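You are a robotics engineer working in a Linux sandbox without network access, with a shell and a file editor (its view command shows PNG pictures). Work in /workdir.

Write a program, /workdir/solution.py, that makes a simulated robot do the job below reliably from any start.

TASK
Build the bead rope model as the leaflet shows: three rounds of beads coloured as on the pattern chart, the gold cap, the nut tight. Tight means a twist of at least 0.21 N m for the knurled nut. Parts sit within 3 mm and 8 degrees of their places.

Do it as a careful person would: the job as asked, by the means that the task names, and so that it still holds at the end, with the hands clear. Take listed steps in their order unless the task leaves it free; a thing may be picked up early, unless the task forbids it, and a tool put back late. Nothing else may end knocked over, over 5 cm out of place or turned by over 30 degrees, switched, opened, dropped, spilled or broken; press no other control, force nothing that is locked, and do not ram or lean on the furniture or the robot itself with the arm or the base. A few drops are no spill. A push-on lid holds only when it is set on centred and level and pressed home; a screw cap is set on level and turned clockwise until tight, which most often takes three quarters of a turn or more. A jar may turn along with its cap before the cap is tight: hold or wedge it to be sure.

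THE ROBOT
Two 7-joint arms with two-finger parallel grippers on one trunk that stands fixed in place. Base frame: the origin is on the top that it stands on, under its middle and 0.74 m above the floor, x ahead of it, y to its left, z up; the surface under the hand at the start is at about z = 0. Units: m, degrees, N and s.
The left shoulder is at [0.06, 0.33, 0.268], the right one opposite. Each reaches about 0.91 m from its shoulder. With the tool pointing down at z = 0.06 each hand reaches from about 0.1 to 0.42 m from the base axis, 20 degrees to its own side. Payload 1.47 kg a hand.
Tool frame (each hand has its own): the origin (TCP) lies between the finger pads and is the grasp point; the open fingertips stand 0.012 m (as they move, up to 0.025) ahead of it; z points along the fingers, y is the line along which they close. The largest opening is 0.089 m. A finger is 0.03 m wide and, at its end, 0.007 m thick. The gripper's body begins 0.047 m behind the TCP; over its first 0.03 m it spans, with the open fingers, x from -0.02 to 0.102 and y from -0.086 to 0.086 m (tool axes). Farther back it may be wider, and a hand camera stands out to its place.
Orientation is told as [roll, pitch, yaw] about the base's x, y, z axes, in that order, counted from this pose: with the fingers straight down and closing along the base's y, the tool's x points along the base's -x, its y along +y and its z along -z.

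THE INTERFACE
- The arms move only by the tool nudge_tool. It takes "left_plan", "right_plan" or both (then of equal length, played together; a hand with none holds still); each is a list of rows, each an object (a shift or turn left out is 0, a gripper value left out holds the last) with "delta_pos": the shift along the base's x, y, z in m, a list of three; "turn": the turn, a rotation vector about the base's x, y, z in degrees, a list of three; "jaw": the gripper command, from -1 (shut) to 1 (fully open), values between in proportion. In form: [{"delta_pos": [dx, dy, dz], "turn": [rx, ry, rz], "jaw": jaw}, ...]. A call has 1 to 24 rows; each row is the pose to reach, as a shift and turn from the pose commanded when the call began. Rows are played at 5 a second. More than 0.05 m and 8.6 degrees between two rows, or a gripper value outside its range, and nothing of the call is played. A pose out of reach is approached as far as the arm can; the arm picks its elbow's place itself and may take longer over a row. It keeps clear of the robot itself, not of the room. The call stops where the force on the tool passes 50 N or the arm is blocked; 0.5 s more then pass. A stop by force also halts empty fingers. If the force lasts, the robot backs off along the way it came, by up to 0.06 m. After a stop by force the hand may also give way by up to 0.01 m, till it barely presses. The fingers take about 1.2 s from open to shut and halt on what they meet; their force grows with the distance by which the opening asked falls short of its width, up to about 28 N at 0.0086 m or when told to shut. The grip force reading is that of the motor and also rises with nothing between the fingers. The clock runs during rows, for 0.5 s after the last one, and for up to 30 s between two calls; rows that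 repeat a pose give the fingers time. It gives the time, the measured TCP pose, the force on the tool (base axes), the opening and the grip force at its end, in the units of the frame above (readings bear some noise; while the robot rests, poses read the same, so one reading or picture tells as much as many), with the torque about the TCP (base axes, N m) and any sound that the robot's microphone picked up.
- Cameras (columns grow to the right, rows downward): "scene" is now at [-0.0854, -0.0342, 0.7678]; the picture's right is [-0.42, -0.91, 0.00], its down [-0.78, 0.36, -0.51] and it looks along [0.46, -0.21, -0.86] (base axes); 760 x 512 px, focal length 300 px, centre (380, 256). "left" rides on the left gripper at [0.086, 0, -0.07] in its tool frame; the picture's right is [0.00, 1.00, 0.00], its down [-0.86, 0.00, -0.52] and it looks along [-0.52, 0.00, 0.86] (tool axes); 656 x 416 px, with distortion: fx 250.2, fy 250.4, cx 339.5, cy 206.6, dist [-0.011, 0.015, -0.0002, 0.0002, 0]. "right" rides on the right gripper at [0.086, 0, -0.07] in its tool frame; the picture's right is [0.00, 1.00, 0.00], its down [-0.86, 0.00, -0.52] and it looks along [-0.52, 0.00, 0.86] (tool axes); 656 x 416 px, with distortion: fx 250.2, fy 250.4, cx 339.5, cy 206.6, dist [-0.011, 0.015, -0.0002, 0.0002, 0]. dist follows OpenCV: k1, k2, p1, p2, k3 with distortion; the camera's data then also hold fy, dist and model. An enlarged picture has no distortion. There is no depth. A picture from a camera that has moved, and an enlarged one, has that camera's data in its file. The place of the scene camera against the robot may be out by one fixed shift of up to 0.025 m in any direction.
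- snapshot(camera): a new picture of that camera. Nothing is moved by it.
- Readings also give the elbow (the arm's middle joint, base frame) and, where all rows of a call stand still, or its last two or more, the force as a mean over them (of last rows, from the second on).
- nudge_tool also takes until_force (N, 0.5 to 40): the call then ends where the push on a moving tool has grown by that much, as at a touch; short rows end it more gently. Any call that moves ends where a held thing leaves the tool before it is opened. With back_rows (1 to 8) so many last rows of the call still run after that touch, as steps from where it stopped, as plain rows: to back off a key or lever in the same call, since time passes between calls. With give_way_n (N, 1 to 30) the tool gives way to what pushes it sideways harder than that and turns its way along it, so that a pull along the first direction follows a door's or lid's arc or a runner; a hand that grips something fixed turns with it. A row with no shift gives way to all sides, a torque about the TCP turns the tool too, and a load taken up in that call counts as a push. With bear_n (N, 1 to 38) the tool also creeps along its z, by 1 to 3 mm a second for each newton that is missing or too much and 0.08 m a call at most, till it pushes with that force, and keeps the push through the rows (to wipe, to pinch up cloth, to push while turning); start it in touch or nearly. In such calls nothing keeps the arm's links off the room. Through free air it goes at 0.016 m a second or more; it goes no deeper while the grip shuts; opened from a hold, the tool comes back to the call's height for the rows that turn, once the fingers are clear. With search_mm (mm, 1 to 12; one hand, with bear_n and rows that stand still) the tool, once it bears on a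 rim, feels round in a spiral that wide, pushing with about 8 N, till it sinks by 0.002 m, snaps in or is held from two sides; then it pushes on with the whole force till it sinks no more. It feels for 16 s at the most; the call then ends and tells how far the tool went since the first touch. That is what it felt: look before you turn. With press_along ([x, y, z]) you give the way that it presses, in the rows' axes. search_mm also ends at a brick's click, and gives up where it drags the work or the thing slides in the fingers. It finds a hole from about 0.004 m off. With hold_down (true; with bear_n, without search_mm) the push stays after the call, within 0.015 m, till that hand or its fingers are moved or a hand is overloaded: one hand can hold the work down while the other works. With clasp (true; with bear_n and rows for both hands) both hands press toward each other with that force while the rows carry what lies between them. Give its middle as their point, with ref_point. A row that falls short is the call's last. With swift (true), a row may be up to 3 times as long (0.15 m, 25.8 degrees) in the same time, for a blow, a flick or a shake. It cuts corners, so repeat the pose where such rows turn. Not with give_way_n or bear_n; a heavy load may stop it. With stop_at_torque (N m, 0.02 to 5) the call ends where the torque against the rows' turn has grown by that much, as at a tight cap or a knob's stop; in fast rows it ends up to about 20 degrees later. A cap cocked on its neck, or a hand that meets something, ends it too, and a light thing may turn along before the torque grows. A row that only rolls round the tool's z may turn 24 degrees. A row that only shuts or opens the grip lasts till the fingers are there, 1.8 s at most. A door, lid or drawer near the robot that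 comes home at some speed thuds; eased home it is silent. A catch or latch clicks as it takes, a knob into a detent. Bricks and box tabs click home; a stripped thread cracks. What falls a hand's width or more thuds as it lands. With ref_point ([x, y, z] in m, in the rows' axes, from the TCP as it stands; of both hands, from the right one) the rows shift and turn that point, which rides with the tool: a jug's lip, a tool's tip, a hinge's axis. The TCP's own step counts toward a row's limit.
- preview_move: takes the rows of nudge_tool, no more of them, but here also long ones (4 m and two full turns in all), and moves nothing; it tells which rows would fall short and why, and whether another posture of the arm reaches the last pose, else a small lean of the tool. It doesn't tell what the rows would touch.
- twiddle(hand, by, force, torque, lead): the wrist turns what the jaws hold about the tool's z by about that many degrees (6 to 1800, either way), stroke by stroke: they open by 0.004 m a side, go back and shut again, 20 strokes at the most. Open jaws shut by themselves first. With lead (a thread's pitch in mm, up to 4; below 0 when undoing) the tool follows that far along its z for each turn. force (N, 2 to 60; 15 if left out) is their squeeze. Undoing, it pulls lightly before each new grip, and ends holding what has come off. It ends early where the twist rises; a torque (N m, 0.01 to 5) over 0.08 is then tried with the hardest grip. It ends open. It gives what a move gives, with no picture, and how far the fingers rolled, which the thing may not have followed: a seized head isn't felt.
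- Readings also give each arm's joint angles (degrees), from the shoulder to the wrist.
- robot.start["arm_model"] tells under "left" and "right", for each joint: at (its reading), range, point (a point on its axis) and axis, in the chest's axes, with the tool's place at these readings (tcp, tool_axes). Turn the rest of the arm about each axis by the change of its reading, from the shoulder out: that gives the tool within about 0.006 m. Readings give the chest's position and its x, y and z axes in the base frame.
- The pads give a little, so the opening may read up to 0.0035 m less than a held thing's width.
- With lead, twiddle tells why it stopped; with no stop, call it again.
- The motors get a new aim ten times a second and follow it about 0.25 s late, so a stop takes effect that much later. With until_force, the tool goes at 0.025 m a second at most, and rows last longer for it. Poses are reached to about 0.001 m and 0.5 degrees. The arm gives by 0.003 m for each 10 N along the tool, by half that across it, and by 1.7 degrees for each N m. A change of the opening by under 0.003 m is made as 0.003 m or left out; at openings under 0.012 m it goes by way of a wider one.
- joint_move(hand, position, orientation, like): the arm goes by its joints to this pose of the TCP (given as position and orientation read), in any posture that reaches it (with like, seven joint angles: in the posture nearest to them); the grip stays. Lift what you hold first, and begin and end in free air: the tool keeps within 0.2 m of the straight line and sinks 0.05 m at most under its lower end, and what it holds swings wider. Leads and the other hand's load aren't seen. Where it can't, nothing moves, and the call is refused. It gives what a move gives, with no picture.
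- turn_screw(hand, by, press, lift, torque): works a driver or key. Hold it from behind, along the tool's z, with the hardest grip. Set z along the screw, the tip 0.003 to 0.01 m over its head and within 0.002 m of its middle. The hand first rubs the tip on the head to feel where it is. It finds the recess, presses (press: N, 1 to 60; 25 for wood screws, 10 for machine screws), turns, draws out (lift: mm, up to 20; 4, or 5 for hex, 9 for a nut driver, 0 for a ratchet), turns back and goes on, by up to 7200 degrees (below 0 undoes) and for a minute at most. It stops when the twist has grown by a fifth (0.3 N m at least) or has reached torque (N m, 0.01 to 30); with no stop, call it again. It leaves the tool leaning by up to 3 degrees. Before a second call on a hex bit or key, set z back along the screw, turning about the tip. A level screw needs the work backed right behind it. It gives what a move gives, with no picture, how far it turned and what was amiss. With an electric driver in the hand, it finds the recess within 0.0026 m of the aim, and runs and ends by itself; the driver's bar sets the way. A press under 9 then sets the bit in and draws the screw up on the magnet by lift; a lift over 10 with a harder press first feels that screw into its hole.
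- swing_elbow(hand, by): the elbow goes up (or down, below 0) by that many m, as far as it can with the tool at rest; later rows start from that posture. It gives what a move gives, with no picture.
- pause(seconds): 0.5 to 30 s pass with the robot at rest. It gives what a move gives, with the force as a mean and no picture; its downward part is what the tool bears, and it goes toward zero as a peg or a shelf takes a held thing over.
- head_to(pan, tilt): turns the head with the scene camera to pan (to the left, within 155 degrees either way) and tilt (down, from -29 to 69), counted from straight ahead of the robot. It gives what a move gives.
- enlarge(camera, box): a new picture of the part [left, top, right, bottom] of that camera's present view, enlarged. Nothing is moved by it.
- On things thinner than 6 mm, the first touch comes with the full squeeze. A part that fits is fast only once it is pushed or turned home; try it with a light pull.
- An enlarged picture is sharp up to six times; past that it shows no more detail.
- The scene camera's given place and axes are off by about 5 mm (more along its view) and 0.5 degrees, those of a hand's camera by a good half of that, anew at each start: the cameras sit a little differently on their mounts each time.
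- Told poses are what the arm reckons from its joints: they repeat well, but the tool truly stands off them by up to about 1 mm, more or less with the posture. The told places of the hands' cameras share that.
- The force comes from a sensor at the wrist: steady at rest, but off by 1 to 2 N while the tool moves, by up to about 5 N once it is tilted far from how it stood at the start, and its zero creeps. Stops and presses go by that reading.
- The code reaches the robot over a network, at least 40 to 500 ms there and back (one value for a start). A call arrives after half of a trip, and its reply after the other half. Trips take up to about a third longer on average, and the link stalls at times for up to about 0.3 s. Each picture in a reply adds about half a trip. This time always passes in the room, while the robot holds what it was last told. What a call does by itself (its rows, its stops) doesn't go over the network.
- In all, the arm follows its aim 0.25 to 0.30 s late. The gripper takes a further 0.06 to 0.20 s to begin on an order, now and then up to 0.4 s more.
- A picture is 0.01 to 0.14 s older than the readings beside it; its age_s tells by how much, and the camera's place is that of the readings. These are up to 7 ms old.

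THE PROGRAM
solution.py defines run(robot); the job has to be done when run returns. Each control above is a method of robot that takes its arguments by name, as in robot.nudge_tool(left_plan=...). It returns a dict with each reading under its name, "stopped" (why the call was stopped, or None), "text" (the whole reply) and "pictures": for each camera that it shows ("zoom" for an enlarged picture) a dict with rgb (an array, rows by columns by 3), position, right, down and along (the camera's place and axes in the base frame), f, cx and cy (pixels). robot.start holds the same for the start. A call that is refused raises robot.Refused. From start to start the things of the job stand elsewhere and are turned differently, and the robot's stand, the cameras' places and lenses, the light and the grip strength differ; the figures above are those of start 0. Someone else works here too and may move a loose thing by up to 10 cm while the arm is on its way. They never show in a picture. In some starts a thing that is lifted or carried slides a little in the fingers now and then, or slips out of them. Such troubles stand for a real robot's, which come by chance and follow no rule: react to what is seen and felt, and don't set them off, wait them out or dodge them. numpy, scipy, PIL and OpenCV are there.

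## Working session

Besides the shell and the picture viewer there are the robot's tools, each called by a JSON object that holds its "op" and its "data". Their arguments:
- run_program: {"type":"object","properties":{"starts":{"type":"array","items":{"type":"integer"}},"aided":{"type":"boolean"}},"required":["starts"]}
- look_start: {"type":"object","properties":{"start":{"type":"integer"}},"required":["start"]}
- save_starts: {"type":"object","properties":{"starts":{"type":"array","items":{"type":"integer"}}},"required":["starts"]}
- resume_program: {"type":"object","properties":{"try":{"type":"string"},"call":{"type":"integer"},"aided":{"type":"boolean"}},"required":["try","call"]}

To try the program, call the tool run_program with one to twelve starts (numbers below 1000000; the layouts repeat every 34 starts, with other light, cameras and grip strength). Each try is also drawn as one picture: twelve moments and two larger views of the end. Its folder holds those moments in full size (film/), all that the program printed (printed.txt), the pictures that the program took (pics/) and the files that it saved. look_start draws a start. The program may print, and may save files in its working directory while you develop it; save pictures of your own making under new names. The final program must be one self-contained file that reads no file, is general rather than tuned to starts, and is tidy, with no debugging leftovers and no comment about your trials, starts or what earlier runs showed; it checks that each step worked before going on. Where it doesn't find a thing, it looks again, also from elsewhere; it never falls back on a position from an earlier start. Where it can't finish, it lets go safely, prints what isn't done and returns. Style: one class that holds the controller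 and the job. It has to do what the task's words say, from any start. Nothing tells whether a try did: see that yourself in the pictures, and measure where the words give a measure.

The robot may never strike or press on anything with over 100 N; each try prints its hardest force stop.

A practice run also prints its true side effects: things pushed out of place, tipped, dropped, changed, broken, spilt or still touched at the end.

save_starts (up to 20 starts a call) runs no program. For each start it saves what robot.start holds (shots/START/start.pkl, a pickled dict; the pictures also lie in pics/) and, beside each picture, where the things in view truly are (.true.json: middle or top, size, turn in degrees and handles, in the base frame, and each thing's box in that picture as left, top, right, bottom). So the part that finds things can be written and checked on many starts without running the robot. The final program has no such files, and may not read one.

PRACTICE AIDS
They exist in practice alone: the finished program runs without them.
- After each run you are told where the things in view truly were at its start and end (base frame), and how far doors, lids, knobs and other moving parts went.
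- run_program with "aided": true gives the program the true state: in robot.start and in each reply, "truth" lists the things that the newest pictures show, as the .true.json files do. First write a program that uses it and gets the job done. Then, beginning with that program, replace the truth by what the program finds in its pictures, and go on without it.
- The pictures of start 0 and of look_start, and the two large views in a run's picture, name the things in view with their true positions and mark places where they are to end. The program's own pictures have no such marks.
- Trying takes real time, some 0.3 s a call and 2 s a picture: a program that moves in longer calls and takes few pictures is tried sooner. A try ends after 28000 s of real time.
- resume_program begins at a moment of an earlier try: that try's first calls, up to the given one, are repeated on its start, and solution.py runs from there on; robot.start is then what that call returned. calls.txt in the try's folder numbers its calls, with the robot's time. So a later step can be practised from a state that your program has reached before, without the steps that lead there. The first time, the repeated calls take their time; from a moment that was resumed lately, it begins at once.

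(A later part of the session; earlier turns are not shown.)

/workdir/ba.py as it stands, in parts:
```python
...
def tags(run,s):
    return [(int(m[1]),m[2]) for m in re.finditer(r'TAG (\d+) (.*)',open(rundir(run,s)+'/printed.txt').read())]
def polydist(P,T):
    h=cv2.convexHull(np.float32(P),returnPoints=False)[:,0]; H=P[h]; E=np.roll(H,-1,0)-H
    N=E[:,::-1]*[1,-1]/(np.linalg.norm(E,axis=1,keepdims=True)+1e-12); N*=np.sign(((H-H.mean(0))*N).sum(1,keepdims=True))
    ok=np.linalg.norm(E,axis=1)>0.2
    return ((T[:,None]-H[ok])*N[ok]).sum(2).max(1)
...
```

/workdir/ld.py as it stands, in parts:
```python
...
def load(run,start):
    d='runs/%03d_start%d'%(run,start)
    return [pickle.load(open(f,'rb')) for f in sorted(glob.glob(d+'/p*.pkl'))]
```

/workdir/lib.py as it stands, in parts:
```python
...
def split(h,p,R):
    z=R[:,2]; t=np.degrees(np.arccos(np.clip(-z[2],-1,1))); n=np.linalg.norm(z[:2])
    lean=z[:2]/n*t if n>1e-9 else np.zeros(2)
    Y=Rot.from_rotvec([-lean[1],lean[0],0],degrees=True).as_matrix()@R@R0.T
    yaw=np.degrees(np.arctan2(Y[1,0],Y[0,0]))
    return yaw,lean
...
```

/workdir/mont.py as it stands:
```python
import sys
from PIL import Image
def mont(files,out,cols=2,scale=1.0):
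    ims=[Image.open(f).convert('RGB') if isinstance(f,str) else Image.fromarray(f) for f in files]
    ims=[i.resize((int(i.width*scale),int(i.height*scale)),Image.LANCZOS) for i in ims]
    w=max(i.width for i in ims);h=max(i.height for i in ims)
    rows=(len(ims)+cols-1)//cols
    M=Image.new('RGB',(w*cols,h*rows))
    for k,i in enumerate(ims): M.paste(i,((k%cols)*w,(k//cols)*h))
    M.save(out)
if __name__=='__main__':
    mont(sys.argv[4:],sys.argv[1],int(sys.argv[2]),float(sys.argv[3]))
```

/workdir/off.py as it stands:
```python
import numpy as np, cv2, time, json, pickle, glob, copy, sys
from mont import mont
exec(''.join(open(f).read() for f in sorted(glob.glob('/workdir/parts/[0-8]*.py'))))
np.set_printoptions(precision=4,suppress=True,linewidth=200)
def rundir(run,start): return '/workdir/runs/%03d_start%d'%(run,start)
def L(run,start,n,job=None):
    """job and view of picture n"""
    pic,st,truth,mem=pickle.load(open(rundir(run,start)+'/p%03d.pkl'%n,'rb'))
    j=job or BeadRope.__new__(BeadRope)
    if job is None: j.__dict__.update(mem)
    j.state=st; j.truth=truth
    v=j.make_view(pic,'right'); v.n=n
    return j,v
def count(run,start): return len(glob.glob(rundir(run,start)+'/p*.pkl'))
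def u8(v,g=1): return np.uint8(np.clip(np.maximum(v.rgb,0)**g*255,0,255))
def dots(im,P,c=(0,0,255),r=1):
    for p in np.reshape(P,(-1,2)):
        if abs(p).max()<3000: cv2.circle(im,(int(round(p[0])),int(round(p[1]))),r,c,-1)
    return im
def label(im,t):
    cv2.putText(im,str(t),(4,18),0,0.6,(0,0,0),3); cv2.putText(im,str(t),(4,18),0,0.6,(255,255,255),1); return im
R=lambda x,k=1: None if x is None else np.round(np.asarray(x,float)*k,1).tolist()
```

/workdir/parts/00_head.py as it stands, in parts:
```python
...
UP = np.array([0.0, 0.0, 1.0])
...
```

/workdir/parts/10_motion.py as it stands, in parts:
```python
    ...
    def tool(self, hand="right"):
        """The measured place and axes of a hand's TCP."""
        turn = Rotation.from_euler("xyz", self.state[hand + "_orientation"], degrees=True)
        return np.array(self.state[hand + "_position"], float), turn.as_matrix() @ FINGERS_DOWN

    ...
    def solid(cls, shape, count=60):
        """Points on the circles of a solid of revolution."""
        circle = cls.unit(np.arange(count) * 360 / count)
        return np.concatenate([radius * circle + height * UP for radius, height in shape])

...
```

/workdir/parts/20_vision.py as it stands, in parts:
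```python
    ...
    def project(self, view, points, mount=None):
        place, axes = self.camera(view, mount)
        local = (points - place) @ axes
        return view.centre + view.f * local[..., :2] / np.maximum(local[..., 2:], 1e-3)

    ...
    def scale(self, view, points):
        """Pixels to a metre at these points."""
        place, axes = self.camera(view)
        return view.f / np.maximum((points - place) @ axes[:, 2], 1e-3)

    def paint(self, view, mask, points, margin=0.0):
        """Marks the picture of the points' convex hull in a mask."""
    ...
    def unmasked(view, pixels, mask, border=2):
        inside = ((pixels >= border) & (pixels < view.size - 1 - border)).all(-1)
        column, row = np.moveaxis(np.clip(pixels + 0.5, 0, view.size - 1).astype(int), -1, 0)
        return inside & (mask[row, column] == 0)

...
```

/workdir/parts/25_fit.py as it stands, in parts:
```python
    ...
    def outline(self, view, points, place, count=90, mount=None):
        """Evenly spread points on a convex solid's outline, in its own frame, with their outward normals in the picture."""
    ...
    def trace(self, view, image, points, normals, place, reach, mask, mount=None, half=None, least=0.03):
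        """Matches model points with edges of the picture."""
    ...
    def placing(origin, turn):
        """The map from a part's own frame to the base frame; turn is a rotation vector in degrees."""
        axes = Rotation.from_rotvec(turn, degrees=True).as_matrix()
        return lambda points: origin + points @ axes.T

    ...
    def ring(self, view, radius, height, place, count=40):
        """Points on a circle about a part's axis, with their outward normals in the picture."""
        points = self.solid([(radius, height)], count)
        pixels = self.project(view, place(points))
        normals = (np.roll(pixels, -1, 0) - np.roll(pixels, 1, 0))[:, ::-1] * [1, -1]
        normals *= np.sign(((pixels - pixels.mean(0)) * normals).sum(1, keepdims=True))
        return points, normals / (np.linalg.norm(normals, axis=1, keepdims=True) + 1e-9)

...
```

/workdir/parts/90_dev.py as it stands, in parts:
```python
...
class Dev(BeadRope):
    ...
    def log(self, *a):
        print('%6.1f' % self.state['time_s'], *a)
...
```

View /workdir/v/a.png

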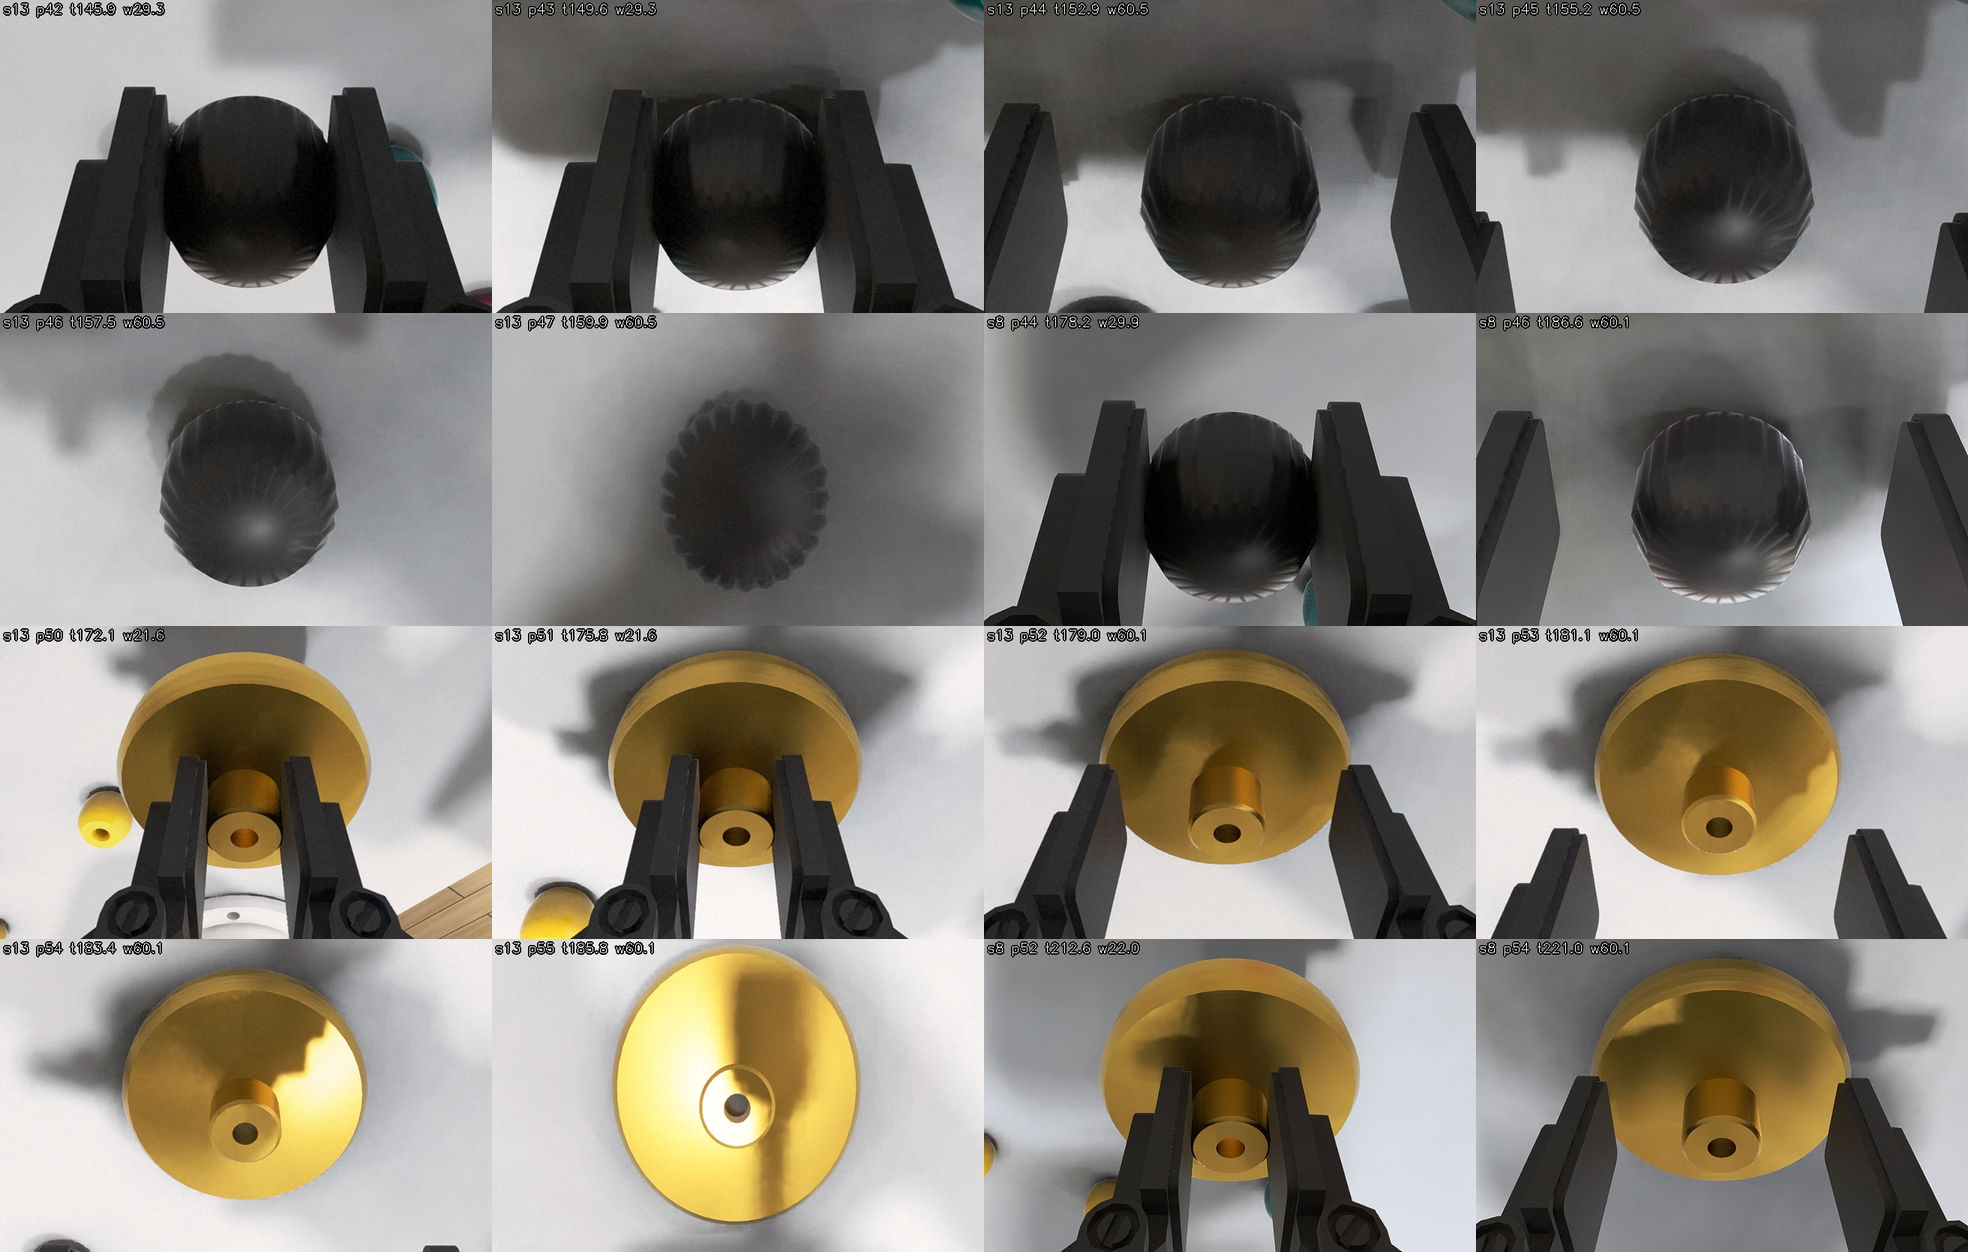

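```bash
cd /workdir && cat > ba2.py <<'E'
from off import *
import re
from scipy.optimize import least_squares
exec(open('ba.py').read().split('OB=')[0].split('from scipy.sparse import lil_matrix')[1])
B=pickle.load(open('ba.pkl','rb'))
models={
'cap':(np.array([0.037,0.038,0.002,0.011,0.0365,0.013,0.011,0.033,0.010,0.034,0.0037]),
   lambda d:([(d[0],0),(d[1],d[2]),(d[1],d[3]),(d[4],d[5])],[(d[4],d[5]),(d[8],d[9]),(d[10],d[9])])),
'nut':(np.array([0.0145,0.0155,0.003,0.018,0.012,0.023,0.006,0.0255,0.026]),
   lambda d:([(d[0],0),(d[1],d[2]),(d[1],d[3]),(d[4],d[5]),(d[6],d[7]),(0.0001,d[8])],[]))}
ims=[]
for kind,(d0,model) in models.items():
    V=[]; C=[]
    for si,s in enumerate((13,8)):
        ns=[n for n,t in tags(10,s) if t=='free '+kind]
        jj,v=L(10,s,ns[0]-1); C.append((v.tool[0]+v.tool[1]@jj.held.middle)[:2])
        for n in ns:
            j,v=L(10,s,n); j.mount['right']=B[s][:6]; V.append((si,j,v))
    x0=np.r_[d0,np.ravel(C),np.zeros(2*len(V))]; x=x0.copy(); n=len(d0)
    for reach in (0.003,0.002,0.001,0.0006,0.0004):
        T=[]
        for k,(si,j,v) in enumerate(V):
            c=np.r_[x[n+2*si:][:2]+x[n+4+2*k:][:2],0]; place=j.placing(c,0*UP); sil,rings=model(x[:n]); shade=np.log(v.rgb+0.05)/3
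            pn=[j.outline(v,j.solid(sil,48),place,90)]+[j.ring(v,*r,place) for r in rings]
            if kind=='cap':
                P=j.project(v,place(pn[1][0])); m=np.zeros_like(v.fingers); j.paint(v,m,place(j.solid([(0.012,0.018),(0.012,0.035)]))); keep=j.unmasked(v,P,m); pn[1]=(pn[1][0][keep],pn[1][1][keep])
                P=j.project(v,place(pn[0][0])); keep=j.unmasked(v,P,m); pn[0]=(pn[0][0][keep],pn[0][1][keep])
            T.append([j.trace(v,shade,*q,place,max(2,reach*j.scale(v,c)),v.fingers)[0] for q in pn])
        def res(x):
            sil,rings=model(x[:n]); r=[(x[:n]-d0)/0.001,x[n+4:]/0.0001]
            for k,(si,j,v) in enumerate(V):
                c=np.r_[x[n+2*si:][:2]+x[n+4+2*k:][:2],0]
                for t,sh in zip(T[k],[sil]+[[q] for q in rings]): r.append(polydist(j.project(v,c+j.solid(sh,72)),t.targets)*t.weights)
            return np.concatenate(r)
        x=x+least_squares(lambda y:res(x+y*1e-3),np.zeros(len(x)),loss='soft_l1',f_scale=1,diff_step=None,max_nfev=8).x*1e-3
    print(kind,x[:n].round(5),x[n:n+4]-np.ravel(C),np.median(abs(res(x))))
    for k in (0,2,3):
        si,j,v=V[k]; c=np.r_[x[n+2*si:][:2]+x[n+4+2*k:][:2],0]; place=j.placing(c,0*UP); sil,rings=model(x[:n]); im=u8(v,0.6).copy()
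        for q in [j.outline(v,j.solid(sil,48),place,90)]+[j.ring(v,*r,place) for r in rings]: dots(im,j.project(v,place(q[0])),(255,0,0))
        ims.append(im)
mont(ims,'v/a.png',3,1)
E
rm -f v/a.png; python3 ba2.py
```

```text
cap [0.0372 0.0388 0.0059 0.0107 0.0392 0.0086 0.011  0.033  0.0107 0.0299 0.0047] [-0.0018  0.0006 -0.0013 -0.001 ] 0.027443449711400232
nut [0.0128 0.0151 0.007  0.0161 0.0122 0.0237 0.006  0.0255 0.026 ] [-0.0023  0.0001 -0.0035  0.0003] 0.40278238119728493
```

View /workdir/v/a.png

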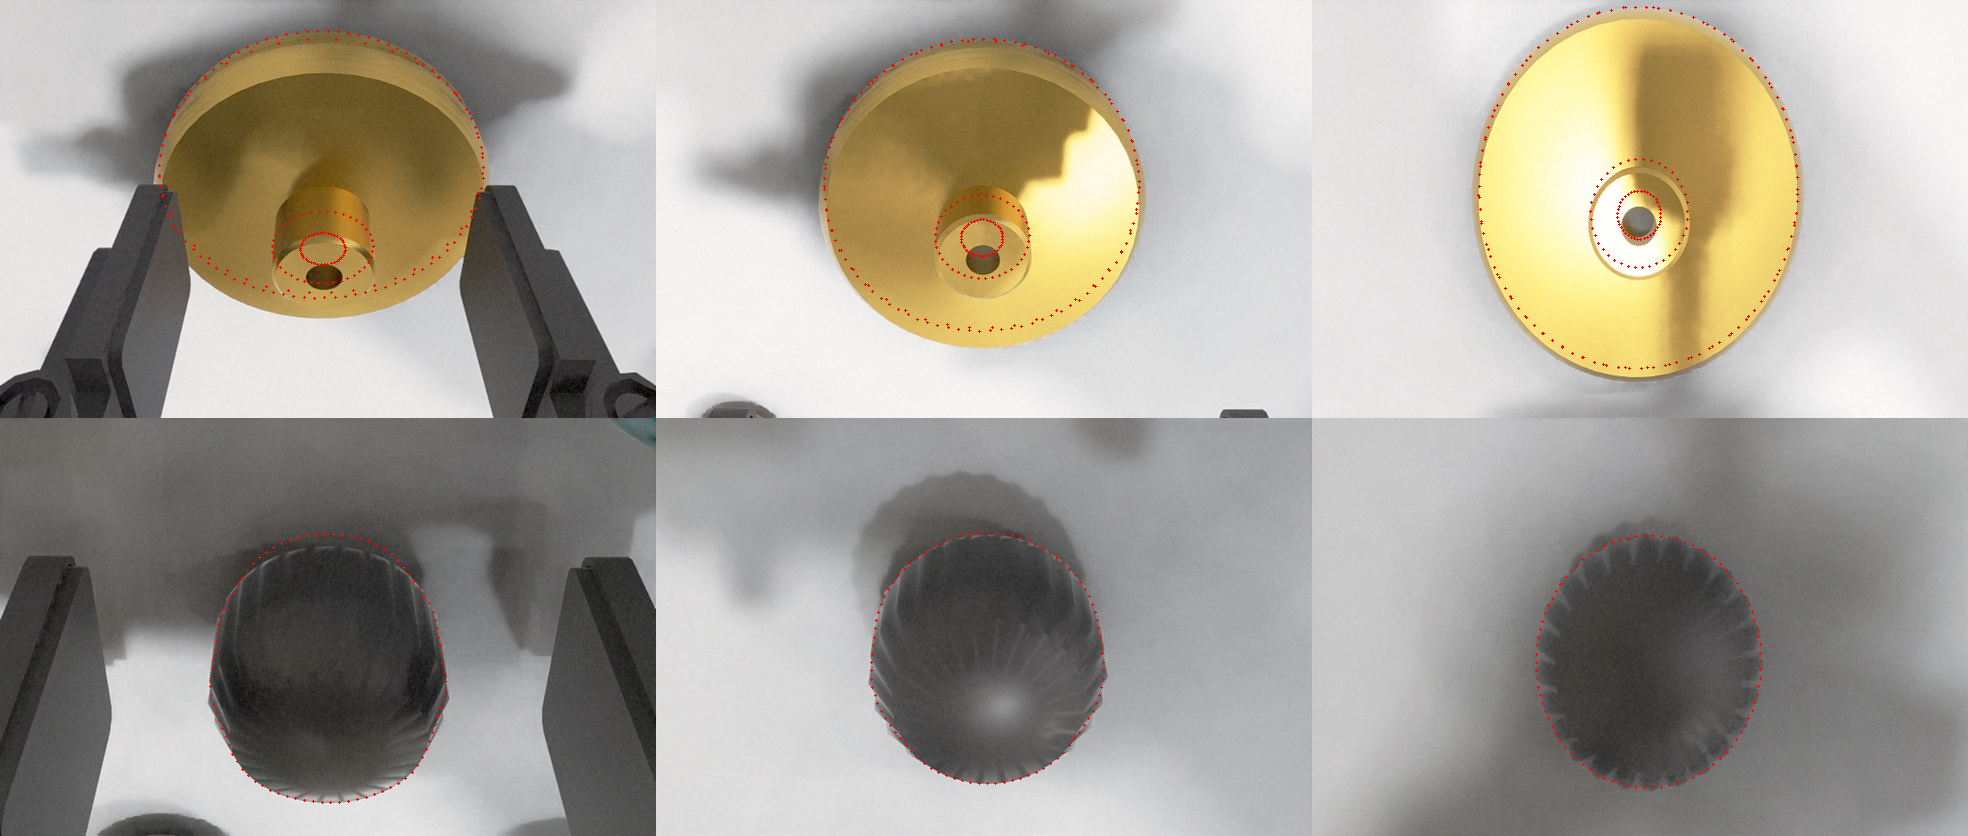

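```bash
cd /workdir && ls && wc -l parts/* && cat parts/00_head.py parts/10_motion.py
```

```text
ba.pkl
ba.py
ba2.py
e5.npy
ld.py
lib.py
m1.py
m2.py
m3.py
m4.py
m5.py
m6.py
m7.py
mk.sh
mont.py
off.py
parts
pics
runs
sh.py
shots
solution.py
start0
survey.pkl
t1.py
t1b.py
t2.py
t3.py
t4.py
t5.py
t6.py
t7.py
v
   72 parts/00_head.py
  196 parts/10_motion.py
  267 parts/20_vision.py
  196 parts/25_fit.py
  148 parts/30_map.py
  155 parts/40_job.py
   50 parts/90_dev.py
   20 parts/91_run.py
   27 parts/92_ba.py
 1131 total
"""Builds the bead rope model: three rounds of beads as on the chart, the gold cap and the nut.

The right hand does the work and is guided by its own camera. A pose is [x, y, z, yaw, pitch] of
the TCP (m, degrees); a positive pitch raises the hand's camera side.
"""
from types import SimpleNamespace

import cv2
import numpy as np
from scipy.optimize import minimize
from scipy.spatial import ConvexHull
from scipy.spatial.transform import Rotation

UP = np.array([0.0, 0.0, 1.0])
FINGERS_DOWN = np.diag([-1.0, 1.0, -1.0])

# The arms. A twist is the hand's yaw counted from its bearing as seen from the shoulder.
TWISTS = np.arange(20.0, 331.0, 10.0)
WRIST_BACK, WRIST_RANGE = 0.247, (0.185, 0.70)
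LEFT_PARKED = np.array([0.27, 0.17, 0.55, 20.0, 0.0])
LOOKOUTS = [(0.42, -0.27, 0.36), (0.28, -0.12, 0.36), (0.45, -0.48, 0.36)]
TRAVEL_HEIGHTS = (0.19, 0.24, 0.30, 0.36)

# The parts, as solids of revolution: (radius, height) pairs.
BEAD_RADIUS, BEAD_HEIGHT, BEAD_FLAT, BEAD_MOUTH = 0.0144, 0.0225, 0.0102, 0.0049
BEAD_SHAPE = [(BEAD_RADIUS - (BEAD_RADIUS - BEAD_FLAT) * abs(t) ** 2.7, t * BEAD_HEIGHT / 2) for t in np.linspace(-1, 1, 11)]
STAND_SHAPE = [(0.0677, 0.012), (0.0677, 0.02), (0.057, 0.028)]
STAND_RADIUS, STAND_FLOOR = 0.068, 0.028
PIN_RING, PIN_RADIUS, PIN_TOP = 0.033, 0.0025, 0.102
ROD_RADIUS, ROD_TOP = 0.003, 0.135
CAP_RADIUS, CAP_HEIGHT, KNOB_RADIUS = 0.038, 0.034, 0.011
NUT_RADIUS, NUT_HEIGHT = 0.0155, 0.026

HUES = {"pink": (-45, 0), "yellow": (31, 68), "teal": (160, 205), "wood": (8, 30)}
COLOURS = ("pink", "yellow", "teal")

# How each part looks from afar: its radius and the height of its middle.
BULK = {colour: (BEAD_RADIUS, BEAD_HEIGHT / 2) for colour in COLOURS}
BULK.update(cap=(CAP_RADIUS, 0.012), nut=(NUT_RADIUS, NUT_HEIGHT / 2))

# How each part is gripped: its width there, the height of the grip and how far the fingertips reach below it.
GRIPS = {colour: (2 * BEAD_RADIUS, BEAD_HEIGHT / 2, 0.0065) for colour in COLOURS}
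GRIPS.update(cap=(2 * KNOB_RADIUS, 0.028, 0.006), nut=(2 * NUT_RADIUS, 0.011, 0.007))

# The two leaning boards. Marks are (across, up, half width, half height, brightness) of their drawings.
BOARD_LEAN, BOARD_HEIGHT, BOARD_DEPTH = np.radians(60), 0.30, 0.2
CHART_DOTS = np.array([[(0.0275 + 0.0303 * np.cos(k * np.pi / 3), 0.0536 + 0.0923 * row + 0.0303 * np.sin(k * np.pi / 3))
                        for k in range(6)] for row in range(3)])
BOARDS = {
    "chart": (0.17, [(u, v, 0.014, 0.014, 0.25) for u, v in CHART_DOTS.reshape(-1, 2)]
              + [(-0.055, v, 0.008, 0.015, 0.4) for v in CHART_DOTS[:, 0, 1] + 0.012]),
    "leaflet": (0.42, [(-0.153, 0.183, 0.043, 0.031, 0.15), (-0.051, 0.19, 0.043, 0.037, 0.4),
                       (0.052, 0.195, 0.04, 0.042, 0.4), (0.153, 0.197, 0.038, 0.044, 0.4),
                       (-0.152, 0.062, 0.036, 0.045, 0.4), (-0.051, 0.074, 0.018, 0.018, 0.15),
                       (-0.051, 0.015, 0.045, 0.03, 0.5), (0.052, 0.066, 0.044, 0.046, 0.15),
                       (0.154, 0.071, 0.046, 0.046, 0.15)]),
}


class BeadRope:
    """The controller and the job."""

    def __init__(self, robot):
        self.robot, self.state = robot, dict(robot.start)
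        self.shoulders = {hand: np.array(robot.start["arm_model"][hand]["point"][0][:2]) for hand in ("left", "right")}
        self.lenses = {hand: self.lens_of(robot.start["pictures"][hand], hand) for hand in ("left", "right")}
        self.mount = {hand: np.zeros(6) for hand in ("left", "right")}
        self.white, self.calibrated, self.stand_sure = {}, False, False
        self.boards, self.stand, self.things, self.visited = {}, None, [], []
        self.plan, self.filled = None, [0] * 6
        self.capped, self.tight, self.held = False, False, None

    # ------------------------------------------------------------------ moving

    def order(self, control, **arguments):
        reply = getattr(self.robot, control)(**arguments)
        self.state.update(reply)
        return reply

    def tool(self, hand="right"):
        """The measured place and axes of a hand's TCP."""
        turn = Rotation.from_euler("xyz", self.state[hand + "_orientation"], degrees=True)
        return np.array(self.state[hand + "_position"], float), turn.as_matrix() @ FINGERS_DOWN

    def pose(self, hand="right"):
        _, pitch, yaw = self.state[hand + "_orientation"]
        return np.array([*self.state[hand + "_position"], yaw, pitch])

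    def width(self, hand="right"):
        return self.state[hand + "_gripper_width"]

    @staticmethod
    def unit(degrees):
        angle = np.radians(degrees)
        return np.stack([np.cos(angle), np.sin(angle), np.zeros_like(angle)], -1)

    @staticmethod
    def axes_of(poses):
        return Rotation.from_euler("yz", np.asarray(poses)[..., [4, 3]], degrees=True).as_matrix() @ FINGERS_DOWN

    @staticmethod
    def raised(pose, height):
        return np.array([pose[0], pose[1], height, pose[3], pose[4]])

    @staticmethod
    def fingertip(width):
        """How far the fingertips stand ahead of the TCP at this opening."""
        return np.sqrt(0.055 ** 2 - (width / 2 - 0.009) ** 2) - 0.0299

    def bearing(self, place, hand="right"):
        dx, dy = np.moveaxis(np.asarray(place)[..., :2] - self.shoulders[hand], -1, 0)
        return np.degrees(np.arctan2(dy, dx))

    def polar(self, pose, hand="right"):
        """A pose as bearing, radius, height, twist and pitch about the shoulder."""
        bearing = self.bearing(pose, hand)
        radius = np.linalg.norm(pose[:2] - self.shoulders[hand])
        return np.array([bearing, radius, pose[2], (pose[3] - bearing) % 360, pose[4]])

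    def path(self, ways, hand="right", step=0.04, turn=8.0):
        """Poses from the present one through the given ones, on arcs about the shoulder and within the wrist's range."""
        poses, start = [], self.polar(self.pose(hand), hand)
        for way in ways:
            end = self.polar(way, hand)
            bearing, radius, height, twist, pitch = end - start
            length = np.linalg.norm([np.radians(bearing) * max(start[1], end[1]), radius, height])
            count = int(np.ceil(max(length / step, np.hypot(bearing + twist, pitch) / turn, 1)))
            for bearing, radius, height, twist, pitch in np.linspace(start, end, count + 1)[1:]:
                poses.append([*(self.shoulders[hand] + radius * self.unit(bearing)[:2]), height, bearing + twist, pitch])
            start = end
        return np.array(poses)

    def rows(self, poses, hand="right", opening=None):
        place, axes = self.tool(hand)
        turns = Rotation.from_matrix(self.axes_of(poses) @ axes.T).as_rotvec(degrees=True)
        jaw = {} if opening is None else {"jaw": self.jaw(opening)}
        return [{"delta_pos": (pose[:3] - place).tolist(), "turn": turn.tolist(), **jaw} for pose, turn in zip(poses, turns)]

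    @staticmethod
    def jaw(opening):
        return float(np.clip(opening / 0.0445 - 1, -1, 1))

    def go(self, *ways, hand="right", opening=None, step=0.04, **options):
        """Moves through the poses; gives the reason why it was stopped, or None."""
        poses = self.path(ways, hand, step)
        for part in np.array_split(poses, int(np.ceil(len(poses) / 22))):
            stopped = self.order("nudge_tool", **{hand + "_plan": self.rows(part, hand, opening)}, **options)["stopped"]
            if stopped:
                return stopped
        return None

    def settle(self, pose):
        """Goes to a pose close by, exactly."""
        for _ in range(4):
            stopped = self.go(pose, pose, step=0.01)
            if stopped or np.linalg.norm(self.pose()[:2] - pose[:2]) < 0.00035:
                return stopped
        return None

    def set_opening(self, opening, hand="right"):
        self.order("nudge_tool", **{hand + "_plan": [{"jaw": self.jaw(opening)}] * 2})

    def in_reach(self, ways, hand="right"):
        poses = self.path(ways, hand, step=0.15, turn=35)
        return "every row is in reach" in self.robot.preview_move(**{hand + "_plan": self.rows(poses, hand)})["text"]

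    # ------------------------------------------------------------------ keeping clear

    @classmethod
    def solid(cls, shape, count=60):
        """Points on the circles of a solid of revolution."""
        circle = cls.unit(np.arange(count) * 360 / count)
        return np.concatenate([radius * circle + height * UP for radius, height in shape])

    @staticmethod
    def balls(points, radius):
        points = np.reshape(points, (-1, 3))
        return np.column_stack([points, np.full(len(points), radius)])

    def pin_foot(self, pin):
        """Where a pin stands on the desk's plane; no pin means the centre rod."""
        middle = self.stand * [1, 1, 0]
        return middle if pin is None else middle + PIN_RING * self.unit(self.stand[2] + 60.0 * pin)

    def bead_seat(self, pin, level):
        return self.pin_foot(pin) + UP * (STAND_FLOOR + (level + 0.5) * BEAD_HEIGHT)

    def stand_balls(self):
        """Balls (x, y, z, radius) that cover the stand and what is on it."""
        middle = self.pin_foot(None)
        balls = [self.balls(middle + self.solid([(0.056, 0.016)], 24), 0.014)]
        for pin, top, radius in [(pin, PIN_TOP, PIN_RADIUS) for pin in range(6)] + [(None, ROD_TOP, ROD_RADIUS)]:
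            balls.append(self.balls(self.pin_foot(pin) + np.arange(top - radius, STAND_FLOOR, -0.004)[:, None] * UP, radius))
        balls.append(self.balls([self.bead_seat(pin, level) for pin in range(6) for level in range(self.filled[pin])],
                                BEAD_RADIUS))
        if self.capped:
            balls.append(self.balls(middle + self.solid([(CAP_RADIUS - 0.008, 0.102)], 18), 0.009))
        return np.vstack(balls)

    def room_balls(self):
        """Balls that cover the boards, the robot's columns and a fence round the part of the desk known to be free."""
        balls = [self.balls(np.append(foot, 0) + np.arange(0, 0.3, 0.03)[:, None] * UP, radius)
                 for foot, radius in ((self.shoulders["right"], 0.062), (np.zeros(2), 0.05))]
        known = [self.shoulders["right"], np.zeros(2)] + [thing.place[:2] for thing in self.things] + list(self.visited)
        for name, pose in self.boards.items():
            half = BOARDS[name][0] / 2
            spots = np.stack(np.meshgrid(np.linspace(-half, half, int(half / 0.01)), np.linspace(0, BOARD_HEIGHT, 16)), -1)
            face = self.board_points(pose, spots.reshape(-1, 2)).reshape(16, -1, 3)
            behind = face[::2, [0, -1], None] + np.linspace(0, 1, 8)[:, None] * self.unit(pose[2] + 90) * (
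                BOARD_DEPTH * (1 - np.linspace(0, 0.75, 8)))[:, None, None, None]
            balls += [self.balls(face, 0.012), self.balls(behind, 0.012)]
            known += list(self.board_corners(name)[:, :2])
        corners = (np.array(known)[:, None] + 0.125 * self.unit(np.arange(0, 360, 15.0))[:, :2]).reshape(-1, 2)
        corners = corners[ConvexHull(corners).vertices]
        fence = np.concatenate([np.linspace(a, b, int(np.linalg.norm(b - a) / 0.03) + 1, endpoint=False)
                                for a, b in zip(corners, np.roll(corners, -1, 0))])
        balls += [self.balls(np.column_stack([fence, np.full(len(fence), z)]), 0.04) for z in np.arange(0.02, 0.45, 0.06)]
        return np.vstack(balls)

    def obstacles(self, but=None):
        balls = [self.room_balls()] + ([] if self.stand is None else [self.stand_balls()])
        for thing in self.things:
            foot = thing.place * [1, 1, 0]
            if thing.kind == "cap":
                balls.append(self.balls(foot + self.solid([(CAP_RADIUS - 0.007, 0.007)], 18), 0.008))
            if thing is not but:
                size, height, _ = GRIPS[thing.kind]
                balls.append(self.balls(foot + UP * height, size / 2 + 0.001))
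        return np.vstack(balls)

    def clearance(self, poses, opening, balls, load=False):
        """For each pose, the least distance between the hand and the balls."""
        face, tip = opening / 2, self.fingertip(opening)
        boxes = [(-0.016, 0.016, face, face + 0.008 + 0.41 * back, tip - back - 0.005, tip - back)
                 for back in np.arange(0, 0.04, 0.005)]
        boxes += [(-0.019, 0.019, 0.01, face + 0.022, tip - 0.05, tip - 0.04), (-0.02, 0.02, 0.01, face + 0.042, -0.09, tip - 0.05),
                  (-0.02, 0.02, -0.05, 0.05, -0.077, -0.047), (-0.04, 0.04, -0.055, 0.055, -0.17, -0.077),
                  (-0.046, 0.046, -0.046, 0.046, -0.3, -0.17), (0.0, 0.11, -0.02, 0.02, -0.13, -0.055)]
        if load:
            radius = CAP_RADIUS if self.held.kind == "cap" else NUT_RADIUS
            x, _, z = self.held.middle
            boxes.append((x - radius, x + radius, -radius, radius, z, z + GRIPS[self.held.kind][1]))
        low, high = np.array(boxes)[:, ::2], np.array(boxes)[:, 1::2]
        gaps = []
        for pose, axes in zip(poses, self.axes_of(poses)):
            local = (balls[:, :3] - pose[:3]) @ axes
            near = (np.hypot(local[:, 0], local[:, 1]) < 0.14 + balls[:, 3]) & (local[:, 2] < 0.08 + balls[:, 3])
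            local = local[near, None]
            local[..., 1] = np.abs(local[..., 1])
            outside = np.linalg.norm(np.maximum(np.maximum(low - local, local - high), 0), axis=2)
            gaps.append((outside - balls[near, 3:]).min(initial=0.025))
        return np.array(gaps)

    def route(self, goal, opening):
        """Poses that lead to the goal over everything on the desk, as low as is safe; None if there are none."""
        def within_range(pose, height):
            bearing, radius = self.polar(pose)[:2]
            place = self.shoulders["right"] + np.clip(radius, 0.27, 0.66) * self.unit(bearing)[:2]
            return np.array([*place, max(height, pose[2]), *pose[3:]])

        start, balls, load = self.pose(), self.obstacles(), self.held is not None
        needed = min(0.012, self.clearance(np.array([start, goal]), opening, balls, load).min() - 0.003)
        for height in TRAVEL_HEIGHTS:
            ways = [within_range(start, height), within_range(goal, height), goal]
            if self.clearance(self.path(ways, step=0.02), opening, balls, load).min() > needed:
                return ways
        return None
```

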